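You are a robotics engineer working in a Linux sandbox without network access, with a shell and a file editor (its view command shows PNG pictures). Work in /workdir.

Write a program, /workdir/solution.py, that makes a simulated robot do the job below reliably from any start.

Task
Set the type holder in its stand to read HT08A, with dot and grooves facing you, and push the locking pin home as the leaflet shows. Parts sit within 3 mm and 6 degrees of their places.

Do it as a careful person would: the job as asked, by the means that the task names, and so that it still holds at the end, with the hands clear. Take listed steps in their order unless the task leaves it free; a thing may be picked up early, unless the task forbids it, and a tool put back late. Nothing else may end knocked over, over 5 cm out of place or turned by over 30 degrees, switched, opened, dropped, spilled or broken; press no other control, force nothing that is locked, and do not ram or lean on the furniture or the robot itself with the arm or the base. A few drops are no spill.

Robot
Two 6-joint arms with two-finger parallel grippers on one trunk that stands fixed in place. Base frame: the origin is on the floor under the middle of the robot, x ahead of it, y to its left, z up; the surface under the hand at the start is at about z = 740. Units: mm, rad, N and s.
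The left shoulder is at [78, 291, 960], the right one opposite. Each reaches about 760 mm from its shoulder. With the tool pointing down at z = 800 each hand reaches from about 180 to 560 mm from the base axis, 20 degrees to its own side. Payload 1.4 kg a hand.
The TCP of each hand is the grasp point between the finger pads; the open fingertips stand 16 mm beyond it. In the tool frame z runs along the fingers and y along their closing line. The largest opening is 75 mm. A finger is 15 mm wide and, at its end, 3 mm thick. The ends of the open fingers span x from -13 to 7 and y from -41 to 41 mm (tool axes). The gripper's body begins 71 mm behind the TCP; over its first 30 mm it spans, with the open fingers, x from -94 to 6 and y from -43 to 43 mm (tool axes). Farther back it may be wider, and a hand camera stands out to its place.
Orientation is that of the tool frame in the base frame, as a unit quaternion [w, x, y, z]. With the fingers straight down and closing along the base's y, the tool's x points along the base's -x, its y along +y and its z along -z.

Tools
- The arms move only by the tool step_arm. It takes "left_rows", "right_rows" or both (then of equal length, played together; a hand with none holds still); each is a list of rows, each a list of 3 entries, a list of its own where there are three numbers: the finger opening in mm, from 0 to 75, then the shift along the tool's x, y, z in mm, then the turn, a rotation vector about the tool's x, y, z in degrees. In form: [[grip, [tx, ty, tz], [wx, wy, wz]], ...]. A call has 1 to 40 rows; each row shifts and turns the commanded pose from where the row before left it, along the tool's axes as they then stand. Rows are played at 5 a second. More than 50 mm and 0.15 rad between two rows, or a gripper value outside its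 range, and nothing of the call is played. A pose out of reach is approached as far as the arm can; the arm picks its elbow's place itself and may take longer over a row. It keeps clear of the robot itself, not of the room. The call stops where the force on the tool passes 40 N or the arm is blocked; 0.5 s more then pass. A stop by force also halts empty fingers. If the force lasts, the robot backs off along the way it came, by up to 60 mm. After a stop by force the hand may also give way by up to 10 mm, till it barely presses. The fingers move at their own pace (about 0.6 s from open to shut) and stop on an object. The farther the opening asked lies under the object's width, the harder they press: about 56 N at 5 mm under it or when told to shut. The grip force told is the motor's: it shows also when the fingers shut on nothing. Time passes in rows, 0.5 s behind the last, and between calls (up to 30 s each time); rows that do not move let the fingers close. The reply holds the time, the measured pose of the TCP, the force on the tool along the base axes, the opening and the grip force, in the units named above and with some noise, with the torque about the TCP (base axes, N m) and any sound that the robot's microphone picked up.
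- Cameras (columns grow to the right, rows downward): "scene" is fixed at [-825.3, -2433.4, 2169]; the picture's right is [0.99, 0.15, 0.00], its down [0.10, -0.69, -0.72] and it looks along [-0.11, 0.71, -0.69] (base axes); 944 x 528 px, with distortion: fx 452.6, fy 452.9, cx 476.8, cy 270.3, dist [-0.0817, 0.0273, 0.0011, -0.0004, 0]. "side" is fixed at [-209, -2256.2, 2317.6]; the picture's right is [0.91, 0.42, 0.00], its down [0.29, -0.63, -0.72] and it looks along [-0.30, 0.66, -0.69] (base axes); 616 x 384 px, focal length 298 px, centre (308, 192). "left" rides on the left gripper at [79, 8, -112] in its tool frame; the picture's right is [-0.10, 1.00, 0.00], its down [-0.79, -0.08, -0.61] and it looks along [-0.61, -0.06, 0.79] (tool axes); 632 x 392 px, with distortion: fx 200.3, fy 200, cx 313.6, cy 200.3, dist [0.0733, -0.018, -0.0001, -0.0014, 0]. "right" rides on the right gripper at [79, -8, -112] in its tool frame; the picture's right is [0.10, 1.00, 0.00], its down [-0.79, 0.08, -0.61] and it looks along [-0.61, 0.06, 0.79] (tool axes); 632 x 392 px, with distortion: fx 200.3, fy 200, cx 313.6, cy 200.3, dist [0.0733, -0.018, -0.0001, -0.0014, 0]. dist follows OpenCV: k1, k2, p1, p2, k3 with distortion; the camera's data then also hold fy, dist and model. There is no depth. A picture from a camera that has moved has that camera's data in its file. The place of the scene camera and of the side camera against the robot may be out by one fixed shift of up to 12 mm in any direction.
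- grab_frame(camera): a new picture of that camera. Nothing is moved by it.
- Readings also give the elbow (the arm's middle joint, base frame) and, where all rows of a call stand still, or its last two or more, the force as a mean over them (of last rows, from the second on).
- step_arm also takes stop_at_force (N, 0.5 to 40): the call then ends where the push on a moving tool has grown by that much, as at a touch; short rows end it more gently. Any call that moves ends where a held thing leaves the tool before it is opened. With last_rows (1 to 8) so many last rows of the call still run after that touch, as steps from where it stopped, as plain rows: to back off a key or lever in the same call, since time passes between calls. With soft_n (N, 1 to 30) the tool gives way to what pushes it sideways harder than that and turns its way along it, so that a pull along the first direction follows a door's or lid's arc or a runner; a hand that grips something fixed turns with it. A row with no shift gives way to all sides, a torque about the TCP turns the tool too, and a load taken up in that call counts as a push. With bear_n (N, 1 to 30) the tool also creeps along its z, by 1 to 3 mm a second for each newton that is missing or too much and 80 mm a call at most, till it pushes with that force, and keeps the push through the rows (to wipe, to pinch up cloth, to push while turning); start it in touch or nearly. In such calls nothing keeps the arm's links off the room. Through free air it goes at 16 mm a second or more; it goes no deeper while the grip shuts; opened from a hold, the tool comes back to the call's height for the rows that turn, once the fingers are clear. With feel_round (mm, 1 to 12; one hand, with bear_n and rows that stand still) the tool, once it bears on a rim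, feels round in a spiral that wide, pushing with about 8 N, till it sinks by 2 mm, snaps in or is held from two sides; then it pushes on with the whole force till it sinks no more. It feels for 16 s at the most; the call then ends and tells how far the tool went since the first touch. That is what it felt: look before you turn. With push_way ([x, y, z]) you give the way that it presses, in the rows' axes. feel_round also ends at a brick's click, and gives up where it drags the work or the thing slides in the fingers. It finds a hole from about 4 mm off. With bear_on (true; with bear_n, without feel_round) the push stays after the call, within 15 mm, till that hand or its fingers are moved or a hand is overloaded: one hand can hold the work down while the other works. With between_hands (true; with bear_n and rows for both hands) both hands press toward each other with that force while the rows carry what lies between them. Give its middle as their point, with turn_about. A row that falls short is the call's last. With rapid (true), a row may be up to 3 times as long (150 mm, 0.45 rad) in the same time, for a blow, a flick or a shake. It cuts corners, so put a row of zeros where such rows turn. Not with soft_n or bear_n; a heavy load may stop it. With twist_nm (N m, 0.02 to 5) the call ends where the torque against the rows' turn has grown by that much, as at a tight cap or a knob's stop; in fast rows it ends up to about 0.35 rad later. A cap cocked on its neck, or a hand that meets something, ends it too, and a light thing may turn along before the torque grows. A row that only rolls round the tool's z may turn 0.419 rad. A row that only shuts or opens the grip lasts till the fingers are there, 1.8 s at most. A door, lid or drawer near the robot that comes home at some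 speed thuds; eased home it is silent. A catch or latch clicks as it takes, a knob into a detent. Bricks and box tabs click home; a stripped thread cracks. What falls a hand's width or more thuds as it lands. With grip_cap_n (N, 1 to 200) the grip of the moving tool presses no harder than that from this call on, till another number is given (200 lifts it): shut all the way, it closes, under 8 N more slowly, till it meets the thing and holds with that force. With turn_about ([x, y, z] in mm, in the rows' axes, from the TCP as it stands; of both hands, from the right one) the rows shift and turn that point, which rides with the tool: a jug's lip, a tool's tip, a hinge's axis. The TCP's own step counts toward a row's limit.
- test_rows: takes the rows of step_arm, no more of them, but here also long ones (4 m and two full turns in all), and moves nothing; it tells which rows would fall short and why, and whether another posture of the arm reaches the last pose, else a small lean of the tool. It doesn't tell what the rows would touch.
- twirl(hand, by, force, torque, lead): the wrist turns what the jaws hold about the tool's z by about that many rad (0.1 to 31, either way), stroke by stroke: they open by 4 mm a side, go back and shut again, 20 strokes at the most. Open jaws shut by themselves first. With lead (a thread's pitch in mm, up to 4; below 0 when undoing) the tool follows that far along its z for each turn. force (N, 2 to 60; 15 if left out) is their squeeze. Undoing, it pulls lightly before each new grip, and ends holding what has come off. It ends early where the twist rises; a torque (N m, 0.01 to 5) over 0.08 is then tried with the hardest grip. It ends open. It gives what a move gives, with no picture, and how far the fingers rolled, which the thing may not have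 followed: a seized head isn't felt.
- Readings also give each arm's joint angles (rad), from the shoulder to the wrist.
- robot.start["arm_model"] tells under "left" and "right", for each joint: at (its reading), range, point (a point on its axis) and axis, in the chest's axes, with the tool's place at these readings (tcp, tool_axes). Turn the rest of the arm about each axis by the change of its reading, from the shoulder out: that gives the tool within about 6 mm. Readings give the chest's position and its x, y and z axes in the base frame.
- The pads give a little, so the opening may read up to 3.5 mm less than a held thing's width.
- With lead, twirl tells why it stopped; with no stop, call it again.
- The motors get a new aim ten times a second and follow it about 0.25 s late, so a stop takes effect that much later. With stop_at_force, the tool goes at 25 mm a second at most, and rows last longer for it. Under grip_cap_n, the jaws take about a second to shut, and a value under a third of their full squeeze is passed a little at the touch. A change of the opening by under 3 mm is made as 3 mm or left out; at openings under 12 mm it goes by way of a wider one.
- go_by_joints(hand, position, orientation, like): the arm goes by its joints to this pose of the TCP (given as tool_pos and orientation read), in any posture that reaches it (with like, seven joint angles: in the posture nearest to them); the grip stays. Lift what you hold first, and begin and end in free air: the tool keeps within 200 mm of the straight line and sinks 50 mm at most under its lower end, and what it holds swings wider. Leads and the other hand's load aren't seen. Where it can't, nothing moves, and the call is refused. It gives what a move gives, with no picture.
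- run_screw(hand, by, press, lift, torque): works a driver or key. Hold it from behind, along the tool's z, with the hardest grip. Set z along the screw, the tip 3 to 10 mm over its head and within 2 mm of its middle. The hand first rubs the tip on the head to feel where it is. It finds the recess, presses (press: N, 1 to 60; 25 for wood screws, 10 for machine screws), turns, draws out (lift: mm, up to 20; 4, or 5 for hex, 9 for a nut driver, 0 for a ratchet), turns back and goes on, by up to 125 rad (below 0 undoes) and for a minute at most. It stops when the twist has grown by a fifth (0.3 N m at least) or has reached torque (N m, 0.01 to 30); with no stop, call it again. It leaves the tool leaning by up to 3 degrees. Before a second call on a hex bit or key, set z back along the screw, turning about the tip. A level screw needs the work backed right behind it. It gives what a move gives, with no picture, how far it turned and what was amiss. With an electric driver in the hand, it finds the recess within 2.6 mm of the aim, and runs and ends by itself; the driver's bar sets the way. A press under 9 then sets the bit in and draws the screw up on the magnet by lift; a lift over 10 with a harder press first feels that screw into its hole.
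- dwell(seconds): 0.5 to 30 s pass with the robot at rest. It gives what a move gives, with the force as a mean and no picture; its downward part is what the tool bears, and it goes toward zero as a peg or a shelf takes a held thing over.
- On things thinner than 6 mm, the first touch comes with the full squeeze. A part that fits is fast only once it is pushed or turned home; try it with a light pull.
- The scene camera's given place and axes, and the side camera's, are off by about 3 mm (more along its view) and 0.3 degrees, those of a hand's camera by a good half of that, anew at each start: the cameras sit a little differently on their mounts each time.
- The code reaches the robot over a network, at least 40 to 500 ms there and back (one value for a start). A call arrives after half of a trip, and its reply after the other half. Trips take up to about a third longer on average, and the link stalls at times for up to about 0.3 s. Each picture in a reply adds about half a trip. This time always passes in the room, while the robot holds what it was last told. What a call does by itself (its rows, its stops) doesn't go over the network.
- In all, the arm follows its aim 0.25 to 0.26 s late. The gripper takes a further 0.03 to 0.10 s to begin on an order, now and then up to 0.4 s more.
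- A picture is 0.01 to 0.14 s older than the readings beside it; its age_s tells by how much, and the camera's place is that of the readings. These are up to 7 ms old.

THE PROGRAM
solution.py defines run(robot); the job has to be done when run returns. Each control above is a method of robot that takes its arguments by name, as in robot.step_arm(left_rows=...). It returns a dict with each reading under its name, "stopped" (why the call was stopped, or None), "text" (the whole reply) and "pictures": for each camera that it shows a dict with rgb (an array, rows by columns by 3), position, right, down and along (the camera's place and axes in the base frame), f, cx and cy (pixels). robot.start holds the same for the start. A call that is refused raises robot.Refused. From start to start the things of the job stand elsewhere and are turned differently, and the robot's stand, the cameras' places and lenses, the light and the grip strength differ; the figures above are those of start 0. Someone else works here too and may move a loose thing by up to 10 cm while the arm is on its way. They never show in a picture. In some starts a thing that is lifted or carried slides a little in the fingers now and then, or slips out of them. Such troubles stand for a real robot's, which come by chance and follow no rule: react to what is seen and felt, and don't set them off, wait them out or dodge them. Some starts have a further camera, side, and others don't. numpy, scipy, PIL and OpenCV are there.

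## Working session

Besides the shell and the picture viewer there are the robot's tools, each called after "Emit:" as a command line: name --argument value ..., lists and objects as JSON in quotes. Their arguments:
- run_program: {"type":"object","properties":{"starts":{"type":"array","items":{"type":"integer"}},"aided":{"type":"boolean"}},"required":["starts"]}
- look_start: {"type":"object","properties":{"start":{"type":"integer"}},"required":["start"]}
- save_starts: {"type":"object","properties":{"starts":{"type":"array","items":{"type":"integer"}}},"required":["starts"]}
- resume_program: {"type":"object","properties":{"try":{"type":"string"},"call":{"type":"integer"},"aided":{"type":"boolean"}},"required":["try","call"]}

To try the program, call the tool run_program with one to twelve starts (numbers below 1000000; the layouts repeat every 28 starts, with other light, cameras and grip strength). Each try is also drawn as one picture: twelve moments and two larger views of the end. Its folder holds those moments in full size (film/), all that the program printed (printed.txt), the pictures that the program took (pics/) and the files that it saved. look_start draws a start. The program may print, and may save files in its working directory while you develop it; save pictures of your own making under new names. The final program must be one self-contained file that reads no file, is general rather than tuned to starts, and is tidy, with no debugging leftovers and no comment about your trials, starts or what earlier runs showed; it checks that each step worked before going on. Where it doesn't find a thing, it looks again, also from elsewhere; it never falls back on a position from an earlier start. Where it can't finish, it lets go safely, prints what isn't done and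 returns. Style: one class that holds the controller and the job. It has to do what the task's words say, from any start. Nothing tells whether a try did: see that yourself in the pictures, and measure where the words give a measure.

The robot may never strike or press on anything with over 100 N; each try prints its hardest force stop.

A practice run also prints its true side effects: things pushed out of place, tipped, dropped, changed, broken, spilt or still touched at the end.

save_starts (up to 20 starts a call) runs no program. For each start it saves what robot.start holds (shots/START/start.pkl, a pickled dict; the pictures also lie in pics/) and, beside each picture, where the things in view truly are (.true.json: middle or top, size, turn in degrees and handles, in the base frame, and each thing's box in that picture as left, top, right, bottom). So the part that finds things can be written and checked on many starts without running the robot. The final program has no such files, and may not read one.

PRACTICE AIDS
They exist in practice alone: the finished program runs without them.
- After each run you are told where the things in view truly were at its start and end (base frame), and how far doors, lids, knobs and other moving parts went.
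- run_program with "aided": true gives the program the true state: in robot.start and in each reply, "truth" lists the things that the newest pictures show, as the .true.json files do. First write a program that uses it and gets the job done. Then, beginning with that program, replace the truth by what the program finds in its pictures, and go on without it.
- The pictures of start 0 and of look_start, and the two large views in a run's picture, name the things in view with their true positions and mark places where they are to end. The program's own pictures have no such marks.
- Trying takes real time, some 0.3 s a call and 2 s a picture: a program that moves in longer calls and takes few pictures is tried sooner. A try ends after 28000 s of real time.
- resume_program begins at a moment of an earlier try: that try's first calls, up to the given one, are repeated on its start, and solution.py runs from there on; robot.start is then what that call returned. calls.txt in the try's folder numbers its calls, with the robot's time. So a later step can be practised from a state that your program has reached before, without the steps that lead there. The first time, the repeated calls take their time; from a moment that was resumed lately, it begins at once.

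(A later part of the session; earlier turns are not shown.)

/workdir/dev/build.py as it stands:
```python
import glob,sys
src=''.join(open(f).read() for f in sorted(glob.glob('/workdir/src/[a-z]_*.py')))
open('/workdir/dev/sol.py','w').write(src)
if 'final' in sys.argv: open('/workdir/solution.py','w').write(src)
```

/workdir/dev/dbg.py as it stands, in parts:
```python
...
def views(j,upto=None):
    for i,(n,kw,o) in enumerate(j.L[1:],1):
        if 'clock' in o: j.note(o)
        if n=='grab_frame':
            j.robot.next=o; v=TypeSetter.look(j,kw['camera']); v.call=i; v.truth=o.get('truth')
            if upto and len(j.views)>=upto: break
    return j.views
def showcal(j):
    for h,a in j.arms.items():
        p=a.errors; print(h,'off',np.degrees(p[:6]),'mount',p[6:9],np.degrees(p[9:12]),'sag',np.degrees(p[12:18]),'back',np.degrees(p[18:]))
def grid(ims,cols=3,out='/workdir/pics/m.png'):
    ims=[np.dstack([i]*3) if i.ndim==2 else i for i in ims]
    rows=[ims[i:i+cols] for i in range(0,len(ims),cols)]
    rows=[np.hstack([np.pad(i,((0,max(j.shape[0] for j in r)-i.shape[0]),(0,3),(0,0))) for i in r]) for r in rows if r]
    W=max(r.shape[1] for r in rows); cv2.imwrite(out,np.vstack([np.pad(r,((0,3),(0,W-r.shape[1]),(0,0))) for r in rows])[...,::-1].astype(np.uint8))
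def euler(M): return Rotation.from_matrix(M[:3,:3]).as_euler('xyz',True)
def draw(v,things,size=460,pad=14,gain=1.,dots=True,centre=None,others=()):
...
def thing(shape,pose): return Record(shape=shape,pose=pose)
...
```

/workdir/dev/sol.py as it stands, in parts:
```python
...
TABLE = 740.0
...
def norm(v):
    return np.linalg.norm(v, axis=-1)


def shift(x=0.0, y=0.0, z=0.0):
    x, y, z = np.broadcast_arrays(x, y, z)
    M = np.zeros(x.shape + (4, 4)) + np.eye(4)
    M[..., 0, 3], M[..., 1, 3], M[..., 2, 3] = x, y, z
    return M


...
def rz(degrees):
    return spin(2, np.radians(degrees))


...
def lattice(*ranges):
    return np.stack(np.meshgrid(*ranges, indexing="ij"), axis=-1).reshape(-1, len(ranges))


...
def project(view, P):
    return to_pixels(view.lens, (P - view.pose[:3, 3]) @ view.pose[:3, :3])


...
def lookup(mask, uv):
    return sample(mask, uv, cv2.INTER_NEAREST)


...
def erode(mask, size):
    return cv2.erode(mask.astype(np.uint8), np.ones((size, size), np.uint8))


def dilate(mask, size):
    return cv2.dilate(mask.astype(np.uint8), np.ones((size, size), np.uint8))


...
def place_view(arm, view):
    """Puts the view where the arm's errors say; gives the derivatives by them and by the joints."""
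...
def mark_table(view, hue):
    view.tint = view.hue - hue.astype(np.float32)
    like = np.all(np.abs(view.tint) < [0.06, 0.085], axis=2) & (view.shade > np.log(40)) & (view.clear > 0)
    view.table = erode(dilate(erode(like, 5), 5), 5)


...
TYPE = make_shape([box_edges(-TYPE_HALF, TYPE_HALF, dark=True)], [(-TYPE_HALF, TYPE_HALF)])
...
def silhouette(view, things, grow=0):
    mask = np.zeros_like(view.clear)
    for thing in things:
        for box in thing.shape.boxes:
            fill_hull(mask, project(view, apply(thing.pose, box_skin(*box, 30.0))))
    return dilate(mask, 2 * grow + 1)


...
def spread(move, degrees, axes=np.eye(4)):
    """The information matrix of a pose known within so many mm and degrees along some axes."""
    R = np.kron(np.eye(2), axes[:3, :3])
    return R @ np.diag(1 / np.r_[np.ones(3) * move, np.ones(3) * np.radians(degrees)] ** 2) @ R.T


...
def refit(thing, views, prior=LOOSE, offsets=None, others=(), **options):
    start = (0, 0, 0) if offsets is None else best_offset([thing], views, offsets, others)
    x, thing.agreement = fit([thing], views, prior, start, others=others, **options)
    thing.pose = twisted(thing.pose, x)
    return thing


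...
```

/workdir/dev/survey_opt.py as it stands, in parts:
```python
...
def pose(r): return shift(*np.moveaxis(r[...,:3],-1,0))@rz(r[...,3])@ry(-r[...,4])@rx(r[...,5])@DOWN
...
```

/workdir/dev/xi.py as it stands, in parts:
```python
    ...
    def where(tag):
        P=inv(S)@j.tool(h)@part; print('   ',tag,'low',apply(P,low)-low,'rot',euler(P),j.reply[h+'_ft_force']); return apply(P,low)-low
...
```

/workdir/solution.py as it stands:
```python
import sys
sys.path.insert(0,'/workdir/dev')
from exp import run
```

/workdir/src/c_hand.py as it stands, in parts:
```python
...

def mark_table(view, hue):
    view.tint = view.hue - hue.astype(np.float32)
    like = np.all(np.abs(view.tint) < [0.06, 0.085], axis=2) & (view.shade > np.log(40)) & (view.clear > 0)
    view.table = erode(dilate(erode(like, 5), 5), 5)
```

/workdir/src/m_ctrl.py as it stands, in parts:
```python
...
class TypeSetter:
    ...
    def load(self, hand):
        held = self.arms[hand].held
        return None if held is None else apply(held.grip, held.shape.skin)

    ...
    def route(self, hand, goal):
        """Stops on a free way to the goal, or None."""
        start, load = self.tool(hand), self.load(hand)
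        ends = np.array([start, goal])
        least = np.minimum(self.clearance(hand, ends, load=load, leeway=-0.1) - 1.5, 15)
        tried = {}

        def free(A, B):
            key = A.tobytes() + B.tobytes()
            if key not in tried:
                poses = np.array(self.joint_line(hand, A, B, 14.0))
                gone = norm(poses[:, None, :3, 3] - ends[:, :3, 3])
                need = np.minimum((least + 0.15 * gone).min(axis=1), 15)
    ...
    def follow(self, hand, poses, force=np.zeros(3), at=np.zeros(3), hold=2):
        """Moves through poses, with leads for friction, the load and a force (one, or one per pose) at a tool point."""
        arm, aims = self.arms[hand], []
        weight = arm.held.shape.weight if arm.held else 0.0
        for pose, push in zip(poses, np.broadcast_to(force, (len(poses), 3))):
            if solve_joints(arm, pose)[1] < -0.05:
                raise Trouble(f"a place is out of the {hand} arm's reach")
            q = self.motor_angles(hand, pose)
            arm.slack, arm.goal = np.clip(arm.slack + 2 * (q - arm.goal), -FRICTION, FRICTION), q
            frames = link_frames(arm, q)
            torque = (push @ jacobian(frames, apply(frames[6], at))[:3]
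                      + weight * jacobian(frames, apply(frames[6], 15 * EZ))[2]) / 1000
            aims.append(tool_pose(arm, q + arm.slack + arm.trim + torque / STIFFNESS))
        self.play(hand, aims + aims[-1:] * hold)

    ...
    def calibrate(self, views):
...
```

Emit:
run_program --starts '[3,5,6,8,9,14,20,25]' --aided true

```text
start 3: the program ran to its end; ended at 100 s after 42 calls; force stops 0; side effects: none; picture: runs/018_start3/film.png
truly, at the start (base frame, mm): type holder middle [529.0, -64.0, 753.0], turned -164.0 degrees; figure eight type middle [425.0, 176.0, 761.0], turned -149.0 degrees; letter a type middle [237.0, 75.0, 761.0], turned -122.0 degrees; letter h type middle [467.0, -162.0, 761.0], turned -128.0 degrees; figure zero type middle [311.0, -4.0, 761.0], turned -44.0 degrees; letter t type middle [411.0, 254.0, 761.0], turned -173.0 degrees; locking pin middle [413.0, -54.0, 745.0], turned 121.0 degrees; letter v type middle [317.0, 169.0, 767.0], turned -90.0 degrees; letter m type middle [363.0, 123.0, 767.0], turned -90.0 degrees; letter x type middle [317.0, 77.0, 767.0], turned -90.0 degrees; large collet middle [315.0, -395.0, 760.0], turned -90.0 degrees; knurled nut middle [320.0, -475.0, 752.0], turned -90.0 degrees; type block middle [340.0, 100.0, 748.0], turned -90.0 degrees; small collet middle [315.0, -330.0, 760.0], turned -90.0 degrees; medium collet middle [315.0, -265.0, 760.0], turned -90.0 degrees; chuck body middle [405.0, -268.0, 779.0], turned -90.0 degrees
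truly, at the end (base frame, mm): type holder middle [529.0, -64.0, 753.0], turned -164.0 degrees; figure eight type middle [425.0, 176.0, 761.0], turned -149.0 degrees; letter a type middle [237.0, 75.0, 761.0], turned -122.0 degrees; letter h type middle [467.0, -162.0, 761.0], turned -128.0 degrees; figure zero type middle [311.0, -4.0, 761.0], turned -44.0 degrees; letter t type middle [411.0, 254.0, 761.0], turned -173.0 degrees; locking pin middle [413.0, -54.0, 745.0], turned 121.0 degrees; large collet middle [315.0, -395.0, 760.0], turned -90.0 degrees; small collet middle [315.0, -330.0, 760.0], turned -90.0 degrees; letter v type middle [317.0, 169.0, 767.0], turned -90.0 degrees; medium collet middle [315.0, -265.0, 760.0], turned -90.0 degrees; chuck body middle [405.0, -268.0, 779.0], turned -90.0 degrees; knurled nut middle [320.0, -475.0, 752.0], turned -90.0 degrees; letter m type middle [363.0, 123.0, 767.0], turned -90.0 degrees; chuck body middle [475.0, -268.0, 779.0], turned -90.0 degrees; letter x type middle [317.0, 77.0, 767.0], turned -90.0 degrees
38.31905436515808 99.8

start 5: the program crashed; ended at 0 s after 0 calls; force stops 0; side effects: none; picture: runs/018_start5/film.png
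truly, at the start (base frame, mm): type holder middle [496.0, 148.0, 781.0], turned 147.0 degrees; figure eight type middle [266.0, -8.0, 761.0], turned 128.0 degrees; letter a type middle [433.0, 235.0, 761.0], turned 125.0 degrees; letter h type middle [502.0, -73.0, 761.0], turned -180.0 degrees; figure zero type middle [332.0, -164.0, 761.0], turned 109.0 degrees; letter t type middle [464.0, -3.0, 761.0], turned 90.0 degrees; locking pin middle [416.0, -113.0, 745.0], turned 46.0 degrees; medium collet middle [315.0, -215.0, 760.0], turned -90.0 degrees; chuck body middle [405.0, -218.0, 779.0], turned -90.0 degrees; pin rest middle [350.0, -45.0, 752.0], turned -90.0 degrees; letter v type middle [317.0, 219.0, 767.0], turned -90.0 degrees; letter x type middle [317.0, 127.0, 767.0], turned -90.0 degrees; small collet middle [315.0, -280.0, 760.0], turned -90.0 degrees; letter m type middle [363.0, 173.0, 767.0], turned -90.0 degrees; chuck body middle [475.0, -218.0, 779.0], turned -90.0 degrees; type block middle [340.0, 150.0, 748.0], turned -90.0 degrees
truly, at the end (base frame, mm): type holder middle [496.0, 148.0, 781.0], turned 147.0 degrees; figure eight type middle [266.0, -8.0, 761.0], turned 128.0 degrees; letter a type middle [433.0, 235.0, 761.0], turned 125.0 degrees; letter h type middle [502.0, -73.0, 761.0], turned -180.0 degrees; figure zero type middle [332.0, -164.0, 761.0], turned 109.0 degrees; letter t type middle [464.0, -3.0, 761.0], turned 90.0 degrees; locking pin middle [416.0, -113.0, 745.0], turned 46.0 degrees; medium collet middle [315.0, -215.0, 760.0], turned -90.0 degrees; chuck body middle [405.0, -218.0, 779.0], turned -90.0 degrees; pin rest middle [350.0, -45.0, 752.0], turned -90.0 degrees; letter v type middle [317.0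, 219.0, 767.0], turned -90.0 degrees; letter x type middle [317.0, 127.0, 767.0], turned -90.0 degrees; small collet middle [315.0, -280.0, 760.0], turned -90.0 degrees; letter m type middle [363.0, 173.0, 767.0], turned -90.0 degrees; chuck body middle [475.0, -218.0, 779.0], turned -90.0 degrees; type block middle [340.0, 150.0, 748.0], turned -90.0 degrees
0.021199941635131836 0.0
Traceback (most recent call last):
  File "/workdir/dev/exp.py", line 4, in run
    try: j.survey()
         ~~~~~~~~^^
  File "/workdir/dev/sol.py", line 989, in survey
    self.park(other_hand(hand))
    ~~~~~~~~~^^^^^^^^^^^^^^^^^^
  File "/workdir/dev/sol.py", line 977, in park
    self.move(hand, PARKED[hand])
    ~~~~~~~~~^^^^^^^^^^^^^^^^^^^^
  File "/workdir/dev/sol.py", line 968, in move
    raise Trouble(f"no free way for the {hand} arm")
sol.Trouble: no free way for the left arm

start 6: the program ran to its end; ended at 109 s after 42 calls; force stops 0; side effects: none; picture: runs/018_start6/film.png
truly, at the start (base frame, mm): type holder middle [499.0, 287.0, 773.0], turned -123.0 degrees; figure eight type middle [327.0, -25.0, 761.0], turned -159.0 degrees; letter a type middle [433.0, 144.0, 747.0], turned -177.0 degrees; letter h type middle [201.0, -5.0, 761.0], turned 40.0 degrees; figure zero type middle [380.0, -48.0, 761.0], turned 103.0 degrees; letter t type middle [520.0, -16.0, 761.0], turned 25.0 degrees; locking pin middle [369.0, 150.0, 745.0], turned 78.0 degrees; large collet middle [265.0, -395.0, 760.0], turned -90.0 degrees; letter v type middle [267.0, 169.0, 767.0], turned -90.0 degrees; small collet middle [265.0, -330.0, 760.0], turned -90.0 degrees; letter m type middle [313.0, 123.0, 767.0], turned -90.0 degrees; knurled nut middle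 [270.0, -475.0, 752.0], turned -90.0 degrees; chuck body middle [355.0, -268.0, 779.0], turned -90.0 degrees; medium collet middle [265.0, -265.0, 760.0], turned -90.0 degrees; letter x type middle [267.0, 77.0, 767.0], turned -90.0 degrees; type block middle [290.0, 100.0, 748.0], turned -90.0 degrees
truly, at the end (base frame, mm): type holder middle [499.0, 287.0, 773.0], turned -123.0 degrees; figure eight type middle [327.0, -25.0, 761.0], turned -159.0 degrees; letter a type middle [433.0, 144.0, 747.0], turned -177.0 degrees; letter h type middle [201.0, -5.0, 761.0], turned 40.0 degrees; figure zero type middle [380.0, -48.0, 761.0], turned 103.0 degrees; letter t type middle [520.0, -16.0, 761.0], turned 25.0 degrees; locking pin middle [369.0, 150.0, 745.0], turned 78.0 degrees; large collet middle [265.0, -395.0, 760.0], turned -90.0 degrees; small collet middle [265.0, -330.0, 760.0], turned -90.0 degrees; chuck body middle [355.0, -268.0, 779.0], turned -90.0 degrees; letter v type middle [267.0, 169.0, 767.0], turned -90.0 degrees; medium collet middle [265.0, -265.0, 760.0], turned -90.0 degrees; knurled nut middle [270.0, -475.0, 752.0], turned -90.0 degrees; chuck body middle [425.0, -268.0, 779.0], turned -90.0 degrees; letter m type middle [313.0, 123.0, 767.0], turned -90.0 degrees; chuck block middle [425.0, -268.0, 755.0], turned -90.0 degrees
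40.65145707130432 107.8

start 8: the program ran to its end; ended at 89 s after 42 calls; force stops 0; side effects: none; picture: runs/018_start8/film.png
truly, at the start (base frame, mm): type holder middle [492.0, 332.0, 773.0], turned 169.0 degrees; figure eight type middle [583.0, 167.0, 747.0], turned -179.0 degrees; letter a type middle [485.0, -152.0, 761.0], turned -39.0 degrees; letter h type middle [466.0, -38.0, 761.0], turned -68.0 degrees; figure zero type middle [605.0, 185.0, 761.0], turned -119.0 degrees; letter t type middle [511.0, 162.0, 769.0], turned -125.0 degrees; locking pin middle [395.0, 71.0, 759.0], turned 80.0 degrees; large collet middle [365.0, -345.0, 760.0], turned -90.0 degrees; knurled nut middle [370.0, -425.0, 752.0], turned -90.0 degrees; letter v type middle [383.0, 226.0, 767.0], turned -99.0 degrees; small collet middle [365.0, -280.0, 760.0], turned -90.0 degrees; letter x type middle [368.0, 135.0, 767.0], turned -99.0 degrees; letter m type middle [421.0, 173.0, 767.0], turned -99.0 degrees; type block middle [395.0, 154.0, 748.0], turned -99.0 degrees; medium collet middle [365.0, -215.0, 760.0], turned -90.0 degrees; chuck body middle [455.0, -218.0, 779.0], turned -90.0 degrees
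truly, at the end (base frame, mm): type holder middle [492.0, 332.0, 773.0], turned 169.0 degrees; figure eight type middle [583.0, 167.0, 747.0], turned -179.0 degrees; letter a type middle [485.0, -152.0, 761.0], turned -39.0 degrees; letter h type middle [466.0, -38.0, 761.0], turned -68.0 degrees; figure zero type middle [605.0, 185.0, 761.0], turned -119.0 degrees; letter t type middle [511.0, 162.0, 769.0], turned -125.0 degrees; locking pin middle [395.0, 71.0, 759.0], turned 80.0 degrees; large collet middle [365.0, -345.0, 760.0], turned -90.0 degrees; knurled nut middle [370.0, -425.0, 752.0], turned -90.0 degrees; small collet middle [365.0, -280.0, 760.0], turned -90.0 degrees; letter v type middle [383.0, 226.0, 767.0], turned -99.0 degrees; letter x type middle [368.0, 135.0, 767.0], turned -99.0 degrees; medium collet middle [365.0, -215.0, 760.0], turned -90.0 degrees; letter m type middle [421.0, 173.0, 767.0], turned -99.0 degrees; type block middle [395.0, 154.0, 748.0], turned -99.0 degrees; chuck body middle [455.0, -218.0, 779.0], turned -90.0 degrees
36.85407280921936 89.3

start 9: the program ran to its end; ended at 98 s after 42 calls; force stops 0; side effects: none; picture: runs/018_start9/film.png
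truly, at the start (base frame, mm): type holder middle [585.0, 56.0, 773.0], turned 51.0 degrees; figure eight type middle [327.0, -11.0, 761.0], turned -52.0 degrees; letter a type middle [470.0, 218.0, 761.0], turned -74.0 degrees; letter h type middle [415.0, -121.0, 761.0], turned -100.0 degrees; figure zero type middle [437.0, 321.0, 761.0], turned -59.0 degrees; letter t type middle [631.0, 192.0, 761.0], turned 34.0 degrees; locking pin middle [366.0, 203.0, 757.0], turned -165.0 degrees; letter x type middle [323.0, 92.0, 767.0], turned -73.0 degrees; letter v type middle [296.0, 180.0, 767.0], turned -73.0 degrees; pin rest middle [400.0, -45.0, 752.0], turned -90.0 degrees; type block middle [338.0, 121.0, 748.0], turned -73.0 degrees; letter m type middle [353.0, 150.0, 767.0], turned -73.0 degrees; medium collet middle [365.0, -215.0, 760.0], turned -90.0 degrees; chuck body middle [455.0, -218.0, 779.0], turned -90.0 degrees; small collet middle [365.0, -280.0, 760.0], turned -90.0 degrees; holder block middle [550.0, 250.0, 759.0], turned -90.0 degrees
truly, at the end (base frame, mm): type holder middle [585.0, 56.0, 773.0], turned 51.0 degrees; figure eight type middle [327.0, -11.0, 761.0], turned -52.0 degrees; letter a type middle [470.0, 218.0, 761.0], turned -74.0 degrees; letter h type middle [415.0, -121.0, 761.0], turned -100.0 degrees; figure zero type middle [437.0, 321.0, 761.0], turned -59.0 degrees; letter t type middle [631.0, 192.0, 761.0], turned 34.0 degrees; locking pin middle [366.0, 203.0, 757.0], turned -165.0 degrees; letter v type middle [296.0, 180.0, 767.0], turned -73.0 degrees; large collet middle [365.0, -345.0, 760.0], turned -90.0 degrees; knurled nut middle [370.0, -425.0, 752.0], turned -90.0 degrees; small collet middle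 [365.0, -280.0, 760.0], turned -90.0 degrees; letter m type middle [353.0, 150.0, 767.0], turned -73.0 degrees; medium collet middle [365.0, -215.0, 760.0], turned -90.0 degrees; letter x type middle [323.0, 92.0, 767.0], turned -73.0 degrees; type block middle [338.0, 121.0, 748.0], turned -73.0 degrees; chuck body middle [455.0, -218.0, 779.0], turned -90.0 degrees
37.39492607116699 97.2

start 14: the program ran to its end; ended at 87 s after 42 calls; force stops 0; side effects: none; picture: runs/018_start14/film.png
truly, at the start (base frame, mm): type holder middle [551.0, 281.0, 773.0], turned -112.0 degrees; figure eight type middle [572.0, 180.0, 761.0], turned -5.0 degrees; letter a type middle [399.0, 73.0, 758.0], turned 57.0 degrees; letter h type middle [460.0, 277.0, 761.0], turned 95.0 degrees; figure zero type middle [467.0, -35.0, 747.0], turned 81.0 degrees; letter t type middle [547.0, 66.0, 761.0], turned 34.0 degrees; locking pin middle [252.0, 151.0, 745.0], turned -47.0 degrees; letter x type middle [317.0, 77.0, 767.0], turned -90.0 degrees; letter v type middle [317.0, 169.0, 767.0], turned -90.0 degrees; pin rest middle [350.0, -95.0, 752.0], turned -90.0 degrees; type block middle [340.0, 100.0, 748.0], turned -90.0 degrees; letter m type middle [363.0, 123.0, 767.0], turned -90.0 degrees; holder block middle [500.0, 200.0, 759.0], turned -90.0 degrees; medium collet middle [315.0, -265.0, 760.0], turned -90.0 degrees; chuck body middle [405.0, -268.0, 779.0], turned -90.0 degrees; chuck body middle [475.0, -268.0, 779.0], turned -90.0 degrees
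truly, at the end (base frame, mm): type holder middle [551.0, 281.0, 773.0], turned -112.0 degrees; figure eight type middle [572.0, 180.0, 761.0], turned -5.0 degrees; letter a type middle [399.0, 73.0, 758.0], turned 57.0 degrees; letter h type middle [460.0, 277.0, 761.0], turned 95.0 degrees; figure zero type middle [467.0, -35.0, 747.0], turned 81.0 degrees; letter t type middle [547.0, 66.0, 761.0], turned 34.0 degrees; locking pin middle [252.0, 151.0, 745.0], turned -47.0 degrees; large collet middle [315.0, -395.0, 760.0], turned -90.0 degrees; small collet middle [315.0, -330.0, 760.0], turned -90.0 degrees; letter v type middle [317.0, 169.0, 767.0], turned -90.0 degrees; medium collet middle [315.0, -265.0, 760.0], turned -90.0 degrees; chuck body middle [405.0, -268.0, 779.0], turned -90.0 degrees; knurled nut middle [320.0, -475.0, 752.0], turned -90.0 degrees; letter m type middle [363.0, 123.0, 767.0], turned -90.0 degrees; chuck body middle [475.0, -268.0, 779.0], turned -90.0 degrees; letter x type middle [317.0, 77.0, 767.0], turned -90.0 degrees
36.22258186340332 86.4

start 20: the program ran to its end; ended at 108 s after 42 calls; force stops 0; side effects: none; picture: runs/018_start20/film.png
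truly, at the start (base frame, mm): type holder middle [402.0, 147.0, 761.0], turned -91.0 degrees; figure eight type middle [400.0, 49.0, 761.0], turned -100.0 degrees; letter a type middle [523.0, 4.0, 761.0], turned -174.0 degrees; letter h type middle [547.0, 182.0, 761.0], turned 1.0 degrees; figure zero type middle [504.0, 67.0, 769.0], turned 16.0 degrees; letter t type middle [474.0, -74.0, 761.0], turned 179.0 degrees; locking pin middle [367.0, -59.0, 745.0], turned -87.0 degrees; letter v type middle [316.0, 219.0, 767.0], turned -90.0 degrees; letter m type middle [337.0, 174.0, 763.0], turned -91.0 degrees; letter x type middle [316.0, 127.0, 767.0], turned -90.0 degrees; medium collet middle [315.0, -215.0, 760.0], turned -90.0 degrees; type block middle [339.0, 150.0, 748.0], turned -90.0 degrees; chuck body middle [405.0, -218.0, 779.0], turned -90.0 degrees; pin rest middle [321.0, -53.0, 752.0], turned -115.0 degrees; small collet middle [315.0, -280.0, 760.0], turned -90.0 degrees; holder block middle [500.0, 250.0, 759.0], turned -90.0 degrees
truly, at the end (base frame, mm): type holder middle [402.0, 147.0, 761.0], turned -91.0 degrees; figure eight type middle [400.0, 49.0, 761.0], turned -100.0 degrees; letter a type middle [523.0, 4.0, 761.0], turned -174.0 degrees; letter h type middle [547.0, 182.0, 761.0], turned 1.0 degrees; figure zero type middle [504.0, 67.0, 769.0], turned 16.0 degrees; letter t type middle [474.0, -74.0, 761.0], turned 179.0 degrees; locking pin middle [367.0, -59.0, 745.0], turned -87.0 degrees; letter v type middle [316.0, 219.0, 767.0], turned -90.0 degrees; large collet middle [315.0, -345.0, 760.0], turned -90.0 degrees; knurled nut middle [320.0, -425.0, 752.0], turned -90.0 degrees; letter m type middle [337.0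, 174.0, 763.0], turned -91.0 degrees; small collet middle [315.0, -280.0, 760.0], turned -90.0 degrees; letter x type middle [316.0, 127.0, 767.0], turned -90.0 degrees; type block middle [339.0, 150.0, 748.0], turned -90.0 degrees; medium collet middle [315.0, -215.0, 760.0], turned -90.0 degrees; chuck body middle [405.0, -218.0, 779.0], turned -90.0 degrees
41.74271583557129 107.5

start 25: the program ran to its end; ended at 93 s after 42 calls; force stops 0; side effects: none; picture: runs/018_start25/film.png
truly, at the start (base frame, mm): type holder middle [547.0, 189.0, 769.0], turned 179.0 degrees; figure eight type middle [359.0, 352.0, 761.0], turned -166.0 degrees; letter a type middle [311.0, 264.0, 761.0], turned 17.0 degrees; letter h type middle [359.0, 306.0, 761.0], turned -90.0 degrees; figure zero type middle [295.0, 95.0, 761.0], turned -153.0 degrees; letter t type middle [486.0, 82.0, 769.0], turned 25.0 degrees; locking pin middle [544.0, -36.0, 745.0], turned -154.0 degrees; letter v type middle [367.0, 219.0, 767.0], turned -90.0 degrees; pin rest middle [400.0, -45.0, 752.0], turned -90.0 degrees; letter m type middle [413.0, 173.0, 767.0], turned -90.0 degrees; letter x type middle [367.0, 127.0, 767.0], turned -90.0 degrees; medium collet middle [365.0, -215.0, 760.0], turned -90.0 degrees; type block middle [390.0, 150.0, 748.0], turned -90.0 degrees; chuck body middle [455.0, -218.0, 779.0], turned -90.0 degrees; holder block middle [550.0, 252.0, 759.0], turned -90.0 degrees; small collet middle [365.0, -280.0, 760.0], turned -90.0 degrees
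truly, at the end (base frame, mm): type holder middle [547.0, 189.0, 769.0], turned 179.0 degrees; figure eight type middle [359.0, 352.0, 761.0], turned -166.0 degrees; letter a type middle [311.0, 264.0, 761.0], turned 17.0 degrees; letter h type middle [359.0, 306.0, 761.0], turned -90.0 degrees; figure zero type middle [295.0, 95.0, 761.0], turned -153.0 degrees; letter t type middle [486.0, 82.0, 769.0], turned 25.0 degrees; locking pin middle [544.0, -36.0, 745.0], turned -154.0 degrees; large collet middle [365.0, -345.0, 760.0], turned -90.0 degrees; knurled nut middle [370.0, -425.0, 752.0], turned -90.0 degrees; letter v type middle [367.0, 219.0, 767.0], turned -90.0 degrees; small collet middle [365.0, -280.0, 760.0], turned -90.0 degrees; letter x type middle [367.0, 127.0, 767.0], turned -90.0 degrees; medium collet middle [365.0, -215.0, 760.0], turned -90.0 degrees; letter m type middle [413.0, 173.0, 767.0], turned -90.0 degrees; type block middle [390.0, 150.0, 748.0], turned -90.0 degrees; chuck body middle [455.0, -218.0, 779.0], turned -90.0 degrees
38.512391805648804 93.1
```

```bash
cd /workdir; sed -i 's/leeway=-0.1)/leeway=-1)/g; s/solve_joints(arm, pose)\[1\] < -0.05:/solve_joints(arm, pose)[1] < -0.3:/' src/m_ctrl.py; python3 dev/build.py; cd dev; cat >> dbg.py <<'E'
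import glob
SETS={int(d.split('start')[-1]):d for d in sorted(glob.glob('/workdir/runs/01[789]_*')) if os.path.exists(d+'/log.pkl') and os.path.getsize(d+'/log.pkl')>1e7}
NAMES={'figure eight type':'8','figure zero type':'0','type holder':'holder','locking pin':'pin',**{f'letter {c} type':c.upper() for c in 'ahtvmx'}}
def dataset(s,fresh=False):
    j=load(SETS[s]); V=views(j); f=f'/workdir/dev/ck/cal{s}.pkl'
    if fresh or not os.path.exists(f):
        t=time.time(); miss=j.calibrate(V); print(s,'cal',len(miss),np.median(miss).round(2),round(time.time()-t,1))
        pickle.dump(({h:(a.errors,a.hue) for h,a in j.arms.items()},[v.scatter for v in V]),open(f,'wb'))
    E,S=pickle.load(open(f,'rb'))
    for h,(e,hue) in E.items(): j.arms[h].errors=e; j.arms[h].hue=hue
    for v,sc in zip(V,S): v.scatter=sc; place_view(j.arms[v.hand],v); mark_table(v,j.arms[v.hand].hue)
    j.T={NAMES.get(t['name'],t['name']):t for v in V for t in v.truth}
    return j,V
E
cat > tmp2.py <<'E'
from dbg import *
for s in SETS:
    j,V=dataset(s,True); D=[]
    for n in 'HT08AVMX':
        t=j.T[n]
        if t['tilt']: continue
        p=np.array(t['centre'])+[0,0,.5]; T=thing(TYPE,shift(*p)@rz(t['yaw']))
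        W=[v for v in V if norm(v.pose[:3,3]-p)<380]
        refit(T,W,spread(10,(.3,.3,5)),lattice(*[np.arange(-12,13,2.)]*2,np.arange(-4,5,2.))); D.append(np.r_[p[:2],T.pose[:3,3]-p,T.agreement])
    D=np.array(D); A=np.c_[np.ones(len(D)),D[:,:2]-[400,100]]; c=np.linalg.lstsq(A,D[:,2:5],rcond=None)[0]
    print('  mean',D[:,2:].mean(0),'sd',D[:,2:5].std(0),'resid',(D[:,2:5]-A@c).std(0),'grad%',100*c[1:].ravel())
E
python3 tmp2.py
```

```text
4 cal 2427 0.6 4.0
  mean [-2.64 -1.81 -0.15  0.58] sd [0.47 0.24 1.98] resid [0.28 0.22 1.83] grad% [-0.24  0.06  0.91 -0.3   0.07 -0.74]
7 cal 3522 0.46 3.9
  mean [ 2.7  -3.22 -1.39  0.7 ] sd [0.7  0.84 0.26] resid [0.29 0.21 0.21] grad% [-0.05 -1.34 -0.06  1.04  0.05 -0.2 ]
14 cal 3902 0.51 4.0
  mean [-2.58 -2.72 -1.35  0.68] sd [0.34 0.58 0.77] resid [0.12 0.22 0.6 ] grad% [-0.31 -0.33  0.28  0.16 -0.52  0.5 ]
20 cal 4215 0.4 4.1
  mean [-1.91 13.82 -1.31  0.65] sd [3.55 2.68 0.8 ] resid [0.26 0.85 0.19] grad% [ 0.5   2.01 -0.91 -3.53 -1.3  -0.55]
25 cal 2855 0.64 4.0
  mean [ 5.56 -0.34 -0.87  0.71] sd [0.28 0.22 0.54] resid [0.22 0.19 0.42] grad% [ 0.31  0.05 -0.19  0.04  0.11 -0.38]
3 cal 3442 0.54 4.0
  mean [-0.69 -5.93 -0.68  0.72] sd [1.55 1.16 1.08] resid [0.18 0.25 1.07] grad% [ 0.05 -1.53 -0.26  1.29  0.21 -0.07]
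6 cal 3003 0.62 4.2
  mean [ 3.64  0.68 -0.88  0.59] sd [0.66 0.73 1.11] resid [0.21 0.14 0.98] grad% [-0.3   0.47 -0.25 -0.89 -0.53  0.49]
8 cal 4157 0.49 4.3
  mean [ 4.39 -3.91 -0.64  0.66] sd [1.26 0.74 0.71] resid [0.16 0.11 0.71] grad% [ 0.42 -0.94  0.05  0.96  0.08  0.02]
9 cal 2398 0.68 4.2
  mean [-3.7   6.48 -0.34  0.63] sd [1.3  1.8  1.84] resid [0.35 0.44 1.58] grad% [ 0.59  0.95 -0.96 -0.99  0.92  0.21]
```

```bash
cd /workdir/dev; cat > tmp2.py <<'E'
from dbg import *
for s in (20,4,9):
    j,V=dataset(s); showcal(j); ims=[]
    for n in 'HT08AVX':
        t=j.T[n]
        if t['tilt']: continue
        p=np.array(t['centre'])+[0,0,.5]; T=thing(TYPE,shift(*p)@rz(t['yaw']))
        W=[v for v in V if norm(v.pose[:3,3]-p)<380]
        refit(T,W,spread(10,(.3,.3,5)),lattice(*[np.arange(-24,25,2.)]*2,np.arange(-4,5,2.))); print(n,p,T.pose[:3,3]-p,round(euler(T.pose)[2]-t['yaw'],1),round(T.agreement,2))
        if s==4 and n in 'H8A': ims+=[draw(v,[T],200) for v in W if lookup(v.clear,project(v,p[None]))[0]][:7]
    if ims: grid(ims,7)
E
python3 tmp2.py
```

```text
left off [ 2.06  0.01 -0.14  2.39 -0.55  0.27] mount [ 0.48 -0.97 -0.26] [-0.15  0.11  0.05] sag [ 0.    0.04  0.02  0.58 -0.67  0.13] back [-0.   -0.13  0.12  0.04 -0.2  -0.09]
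right off [ 2.06 -0.22 -0.47 -2.33  0.1  -0.79] mount [ 0.37 -1.15 -1.47] [-0.11  0.04 -0.  ] sag [0.   0.03 0.01 0.34 0.16 0.37] back [-0.04 -0.08 -0.06 -0.05  0.02 -0.03]
H [547.  182.  761.5] [-5.22 19.7  -0.14] 1.7 0.81
T [474.  -74.  761.5] [ 3.74 15.88 -0.95] -357.2 0.79
0 [504.   67.  769.5] [-1.56 17.01 -1.31] -0.5 0.66
8 [400.   49.  761.5] [-0.6  13.08 -0.78] 0.9 0.79
A [523.    4.  761.5] [ 1.08 17.89 -0.88] 0.7 0.79
V [316.  219.  767.5] [-7.67 10.2  -0.74] 1.8 0.69
X [316.  127.  767.5] [-3.85 10.2  -0.14] 2.1 0.66
left off [ 1.73 -0.8   0.78  0.32  4.41 -0.33] mount [-0.46  2.19 -2.46] [ 0.16 -0.06 -0.02] sag [ 0.    0.07 -0.03  0.64  0.15 -0.34] back [-0.08 -0.09  0.01  0.03 -0.1  -0.08]
right off [-0.17 -0.67  0.6  -0.44 -0.22 -1.43] mount [ 1.13  0.35 -0.37] [ 0.01  0.04 -0.07] sag [ 0.    0.04  0.06  0.38 -0.23  0.69] back [-0.07 -0.14 -0.14 -0.02 -0.06 -0.01]
H [402.   39.  761.5] [-2.5  -1.74  0.8 ] -4.3 0.62
T [303.  220.  761.5] [-2.79 -1.97 -1.46] -2.8 0.53
0 [248.  -54.  761.5] [-2.2  -1.95 -1.54] -0.1 0.72
8 [408.  163.  761.5] [-3.13 -2.04 -1.13] -3.2 0.57
A [367.  309.  761.5] [-3.32 -1.29 -1.39] 2.7 0.6
V [317.  169.  767.5] [-2.8  -2.07 -1.55] -1.2 0.55
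X [317.   77.  767.5] [-1.75 -1.66  4.52] 1.1 0.55
left off [-0.64 -0.19 -1.36  2.39 -3.72  1.54] mount [ 1.01 -0.8   0.95] [-0.25  0.06 -0.01] sag [ 0.    0.09  0.02  0.32 -1.07  0.32] back [-0.04 -0.11  0.15 -0.04 -0.23 -0.11]
right off [ 1.15 -0.72  0.32 -0.98  1.22 -0.84] mount [ 1.54  1.18 -0.1 ] [-0.12  0.08 -0.07] sag [ 0.    0.06  0.01  0.39 -0.07  0.42] back [-0.07 -0.05  0.07  0.01  0.05 -0.02]
H [ 415.  -121.   761.5] [-1.35  4.73 -0.28] -0.8 0.74
T [631.  192.  761.5] [-3.24  9.12 -1.44] 2.7 0.73
0 [437.  321.  761.5] [-5.53  9.02 -1.48] 1.1 0.67
8 [327.  -11.  761.5] [-2.34  4.02 -0.61] 0.3 0.65
A [470.  218.  761.5] [-3.61  7.58 -1.39] -0.1 0.67
V [296.  180.  767.5] [-4.96  6.44  4.24] 0.5 0.48
X [323.   92.  767.5] [-4.33  5.23 -1.99] 0.8 0.54
```

View /workdir/pics/m.png

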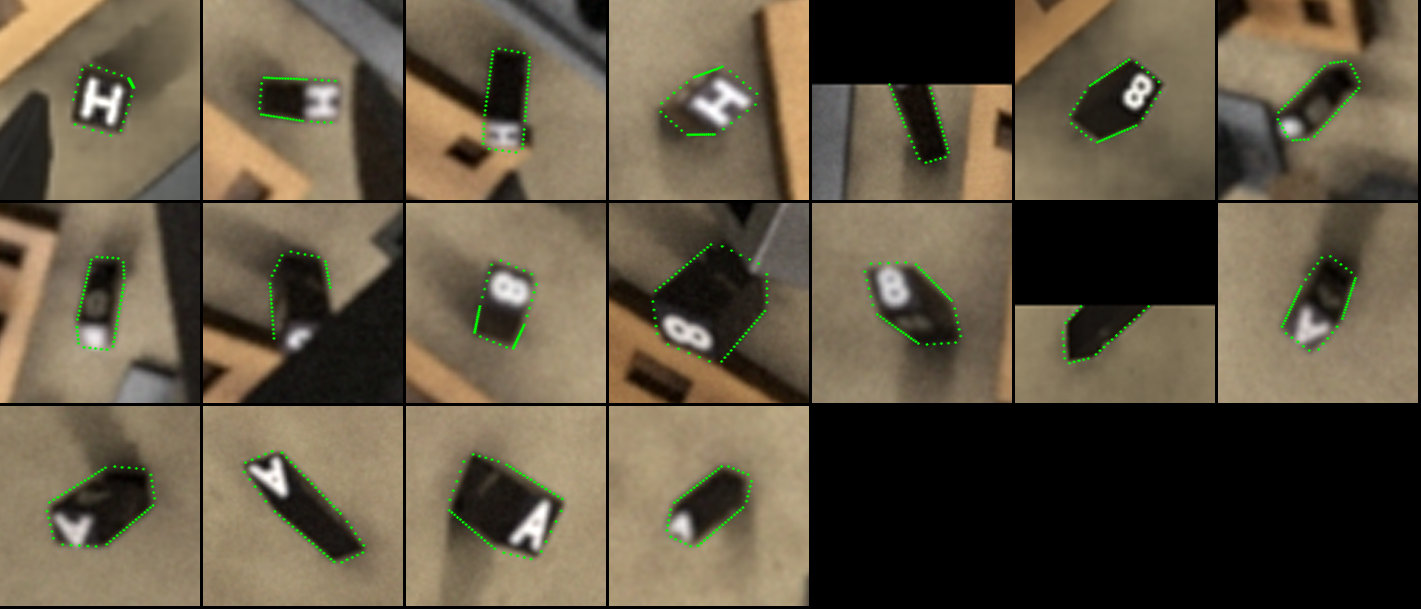

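```bash
cd /workdir; python3 - <<'E'
s=open('src/c_hand.py').read()
a=s.index("def mark_table")
s=s[:a]+'''UNSEEN, BARE, WOOD, BLACK, BRASS, RED, OTHER, KNOWN = range(8)


def mark_table(view, hue):
    """Sorts the pixels by colour."""
    tint = view.hue - hue.astype(np.float32)
    warm, yellow = tint[..., 0], tint[..., 1]
    like = (np.abs(warm) < 0.06) & (np.abs(yellow) < 0.085) & (view.shade > np.log(40)) & (view.clear > 0)
    view.table = erode(dilate(erode(like, 5), 5), 5)
    view.bright = np.median(view.shade[view.table > 0]) if view.table.any() else np.log(120)
    light = view.shade - view.bright
    steep = norm(np.dstack(np.gradient(view.shade))) > 0.055
    view.kinds = (view.clear * np.select(
        [light < -0.95, warm > 0.75, (yellow > 0.45) & (yellow > 2 * warm + 0.15), (warm > 0.12) & (yellow > 0.1),
         dilate(erode(like & ~steep & (light > -0.6), 3), 3) > 0],
        [BLACK, RED, BRASS, WOOD, BARE], OTHER)).astype(np.uint8)
'''
open('src/c_hand.py','w').write(s)
E
python3 dev/build.py; cd dev; cat >> dbg.py <<'E'
PAL=np.array([(0,0,60),(200,200,200),(200,120,40),(0,0,0),(255,255,0),(255,0,0),(0,140,255),(0,200,0)],np.uint8)
E
cat > tmp2.py <<'E'
from dbg import *
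ims=[]
for s,I in ((4,(11,14)),(7,(13,16)),(20,(10,13)),(9,(12,17))):
    j,V=dataset(s)
    for i in I: v=V[i]; ims+=[v.rgb[:270],PAL[v.kinds][:270]]
grid([cv2.resize(i,None,fx=.75,fy=.75,interpolation=cv2.INTER_AREA) for i in ims],4)
E
python3 tmp2.py
```

```text
(no output)
```

View /workdir/pics/m.png

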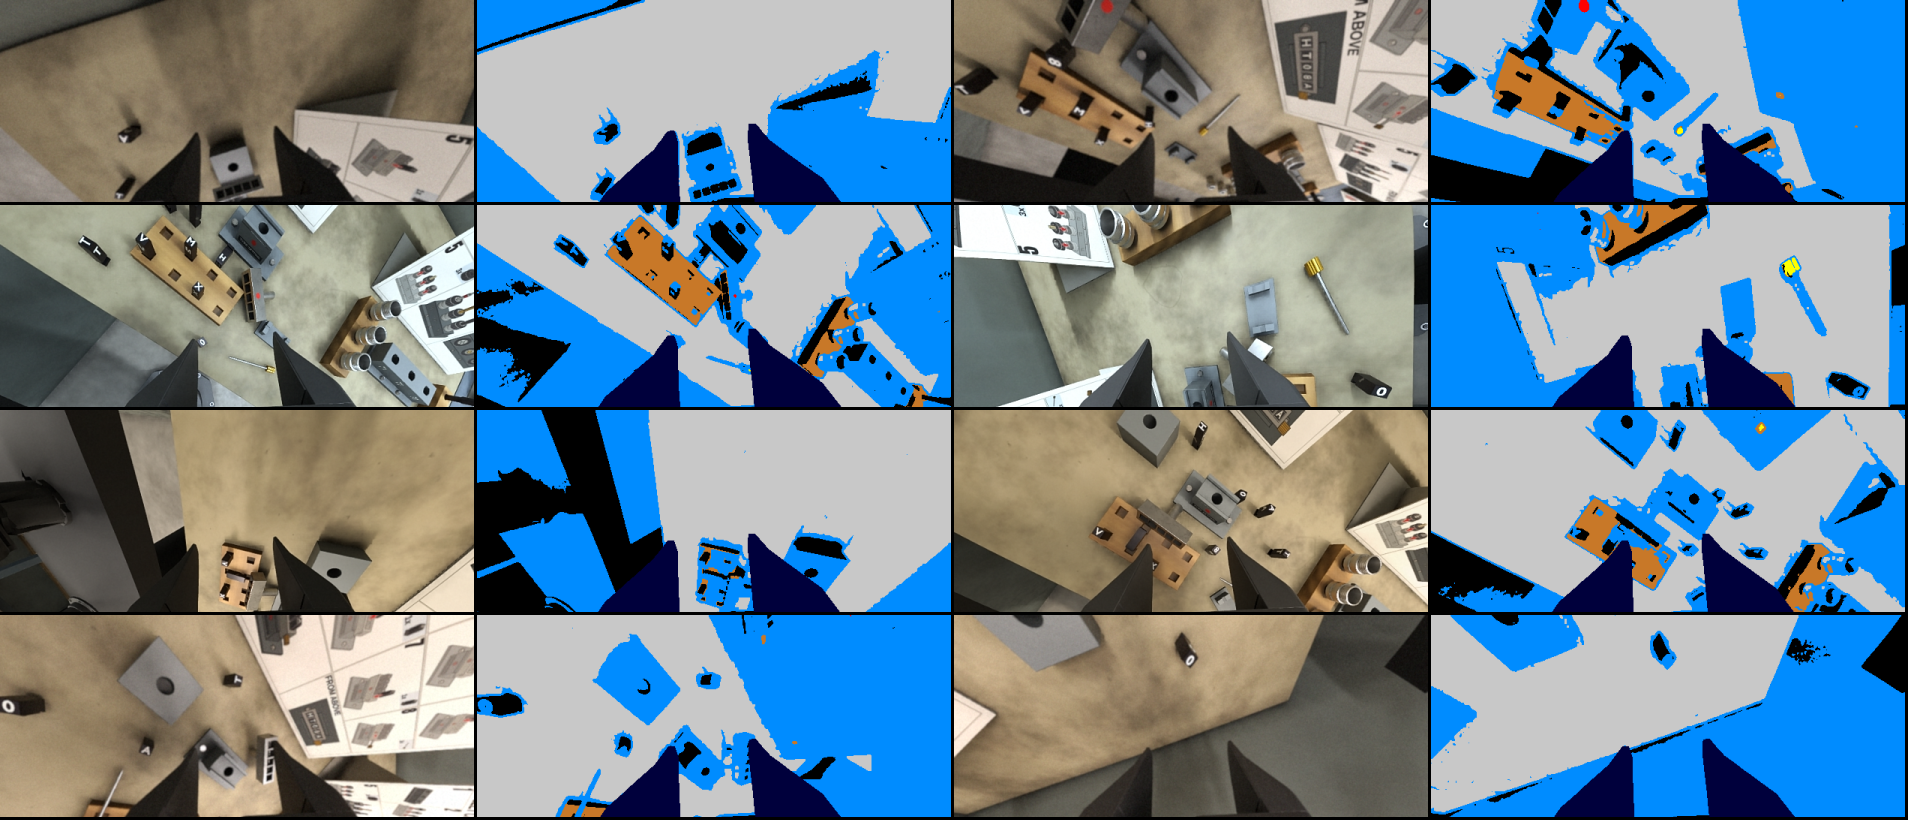

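```bash
cd /workdir; cat > src/e_room.py <<'E'


# ---------------------------------------------------------------- what stands on the table

TALLEST = 835.0
CELL = 4.0
CORNER = np.array([140.0, -360.0, TABLE + 2])
GRID = (145, 215, 21)
VOXELS = (CORNER + CELL * lattice(*map(np.arange, GRID))).astype(np.float32)


def voxel_pixels(view):
    """The voxels that a view sees from near enough, and the number of the pixel of each."""
    if not hasattr(view, "voxels"):
        pose = view.pose.astype(np.float32)
        near = np.flatnonzero(norm(VOXELS - pose[:3, 3]) < 520)
        u, v = np.round(project(Record(lens=view.lens, pose=pose), VOXELS[near])).astype(np.int32).T
        inside = (u >= 0) & (u < view.lens.size[0]) & (v >= 0) & (v < view.lens.size[1])
        near, pixels = near[inside].astype(np.int32), (v * view.lens.size[0] + u)[inside]
        shown = view.clear.ravel()[pixels] > 0
        view.voxels = near[shown], pixels[shown]
    return view.voxels


def vote(views, known=()):
    """For each kind of pixel, in how many views each voxel lies on it."""
    votes = np.zeros((8, len(VOXELS)), np.uint8)
    for view in views:
        voxels, pixels = voxel_pixels(view)
        kinds = np.where(silhouette(view, known, 2) & (view.kinds != BARE), KNOWN, view.kinds)
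        votes[kinds.ravel()[pixels], voxels] += 1
    return votes.reshape((8,) + GRID).astype(np.float32)
E
python3 dev/build.py; cd dev; cat >> dbg.py <<'E'
def topimg(a,lo,hi,k=2.2):
    im=cv2.applyColorMap(np.clip((a[::-1,::-1]-lo)/(hi-lo)*255,0,255).astype(np.uint8),cv2.COLORMAP_TURBO)[...,::-1]
    return cv2.resize(im,None,fx=k,fy=k,interpolation=cv2.INTER_NEAREST)
E
cat > tmp2.py <<'E'
from dbg import *
ims=[]
for s in (4,7,20,9,8):
    j,V=dataset(s); t=time.time(); W=vote(V); print(time.time()-t)
    z=VOXELS[:,2].reshape(GRID); n=W.sum(0)
    free=W[BARE]+W[WOOD]*(z>758)
    occ=(free<.17*n)|(n==0)
    h=np.where(occ,z,740).max(2)
    hc=740+4*np.cumprod(occ,2).sum(2)
    dark=ndimage.gaussian_filter(W[BLACK]/(n+1)*occ,1).max(2)
    ims+=[topimg(h,740,830),topimg(hc,740,830),topimg(dark,0,.8),topimg(np.maximum((W[RED]/(n+1)).max(2),(W[BRASS]/(n+1)).max(2)),0,.8)]
grid(ims,4)
E
python3 tmp2.py
```

```text
0.871671199798584
0.7801587581634521
0.7842621803283691
0.7594172954559326
0.7760660648345947
```

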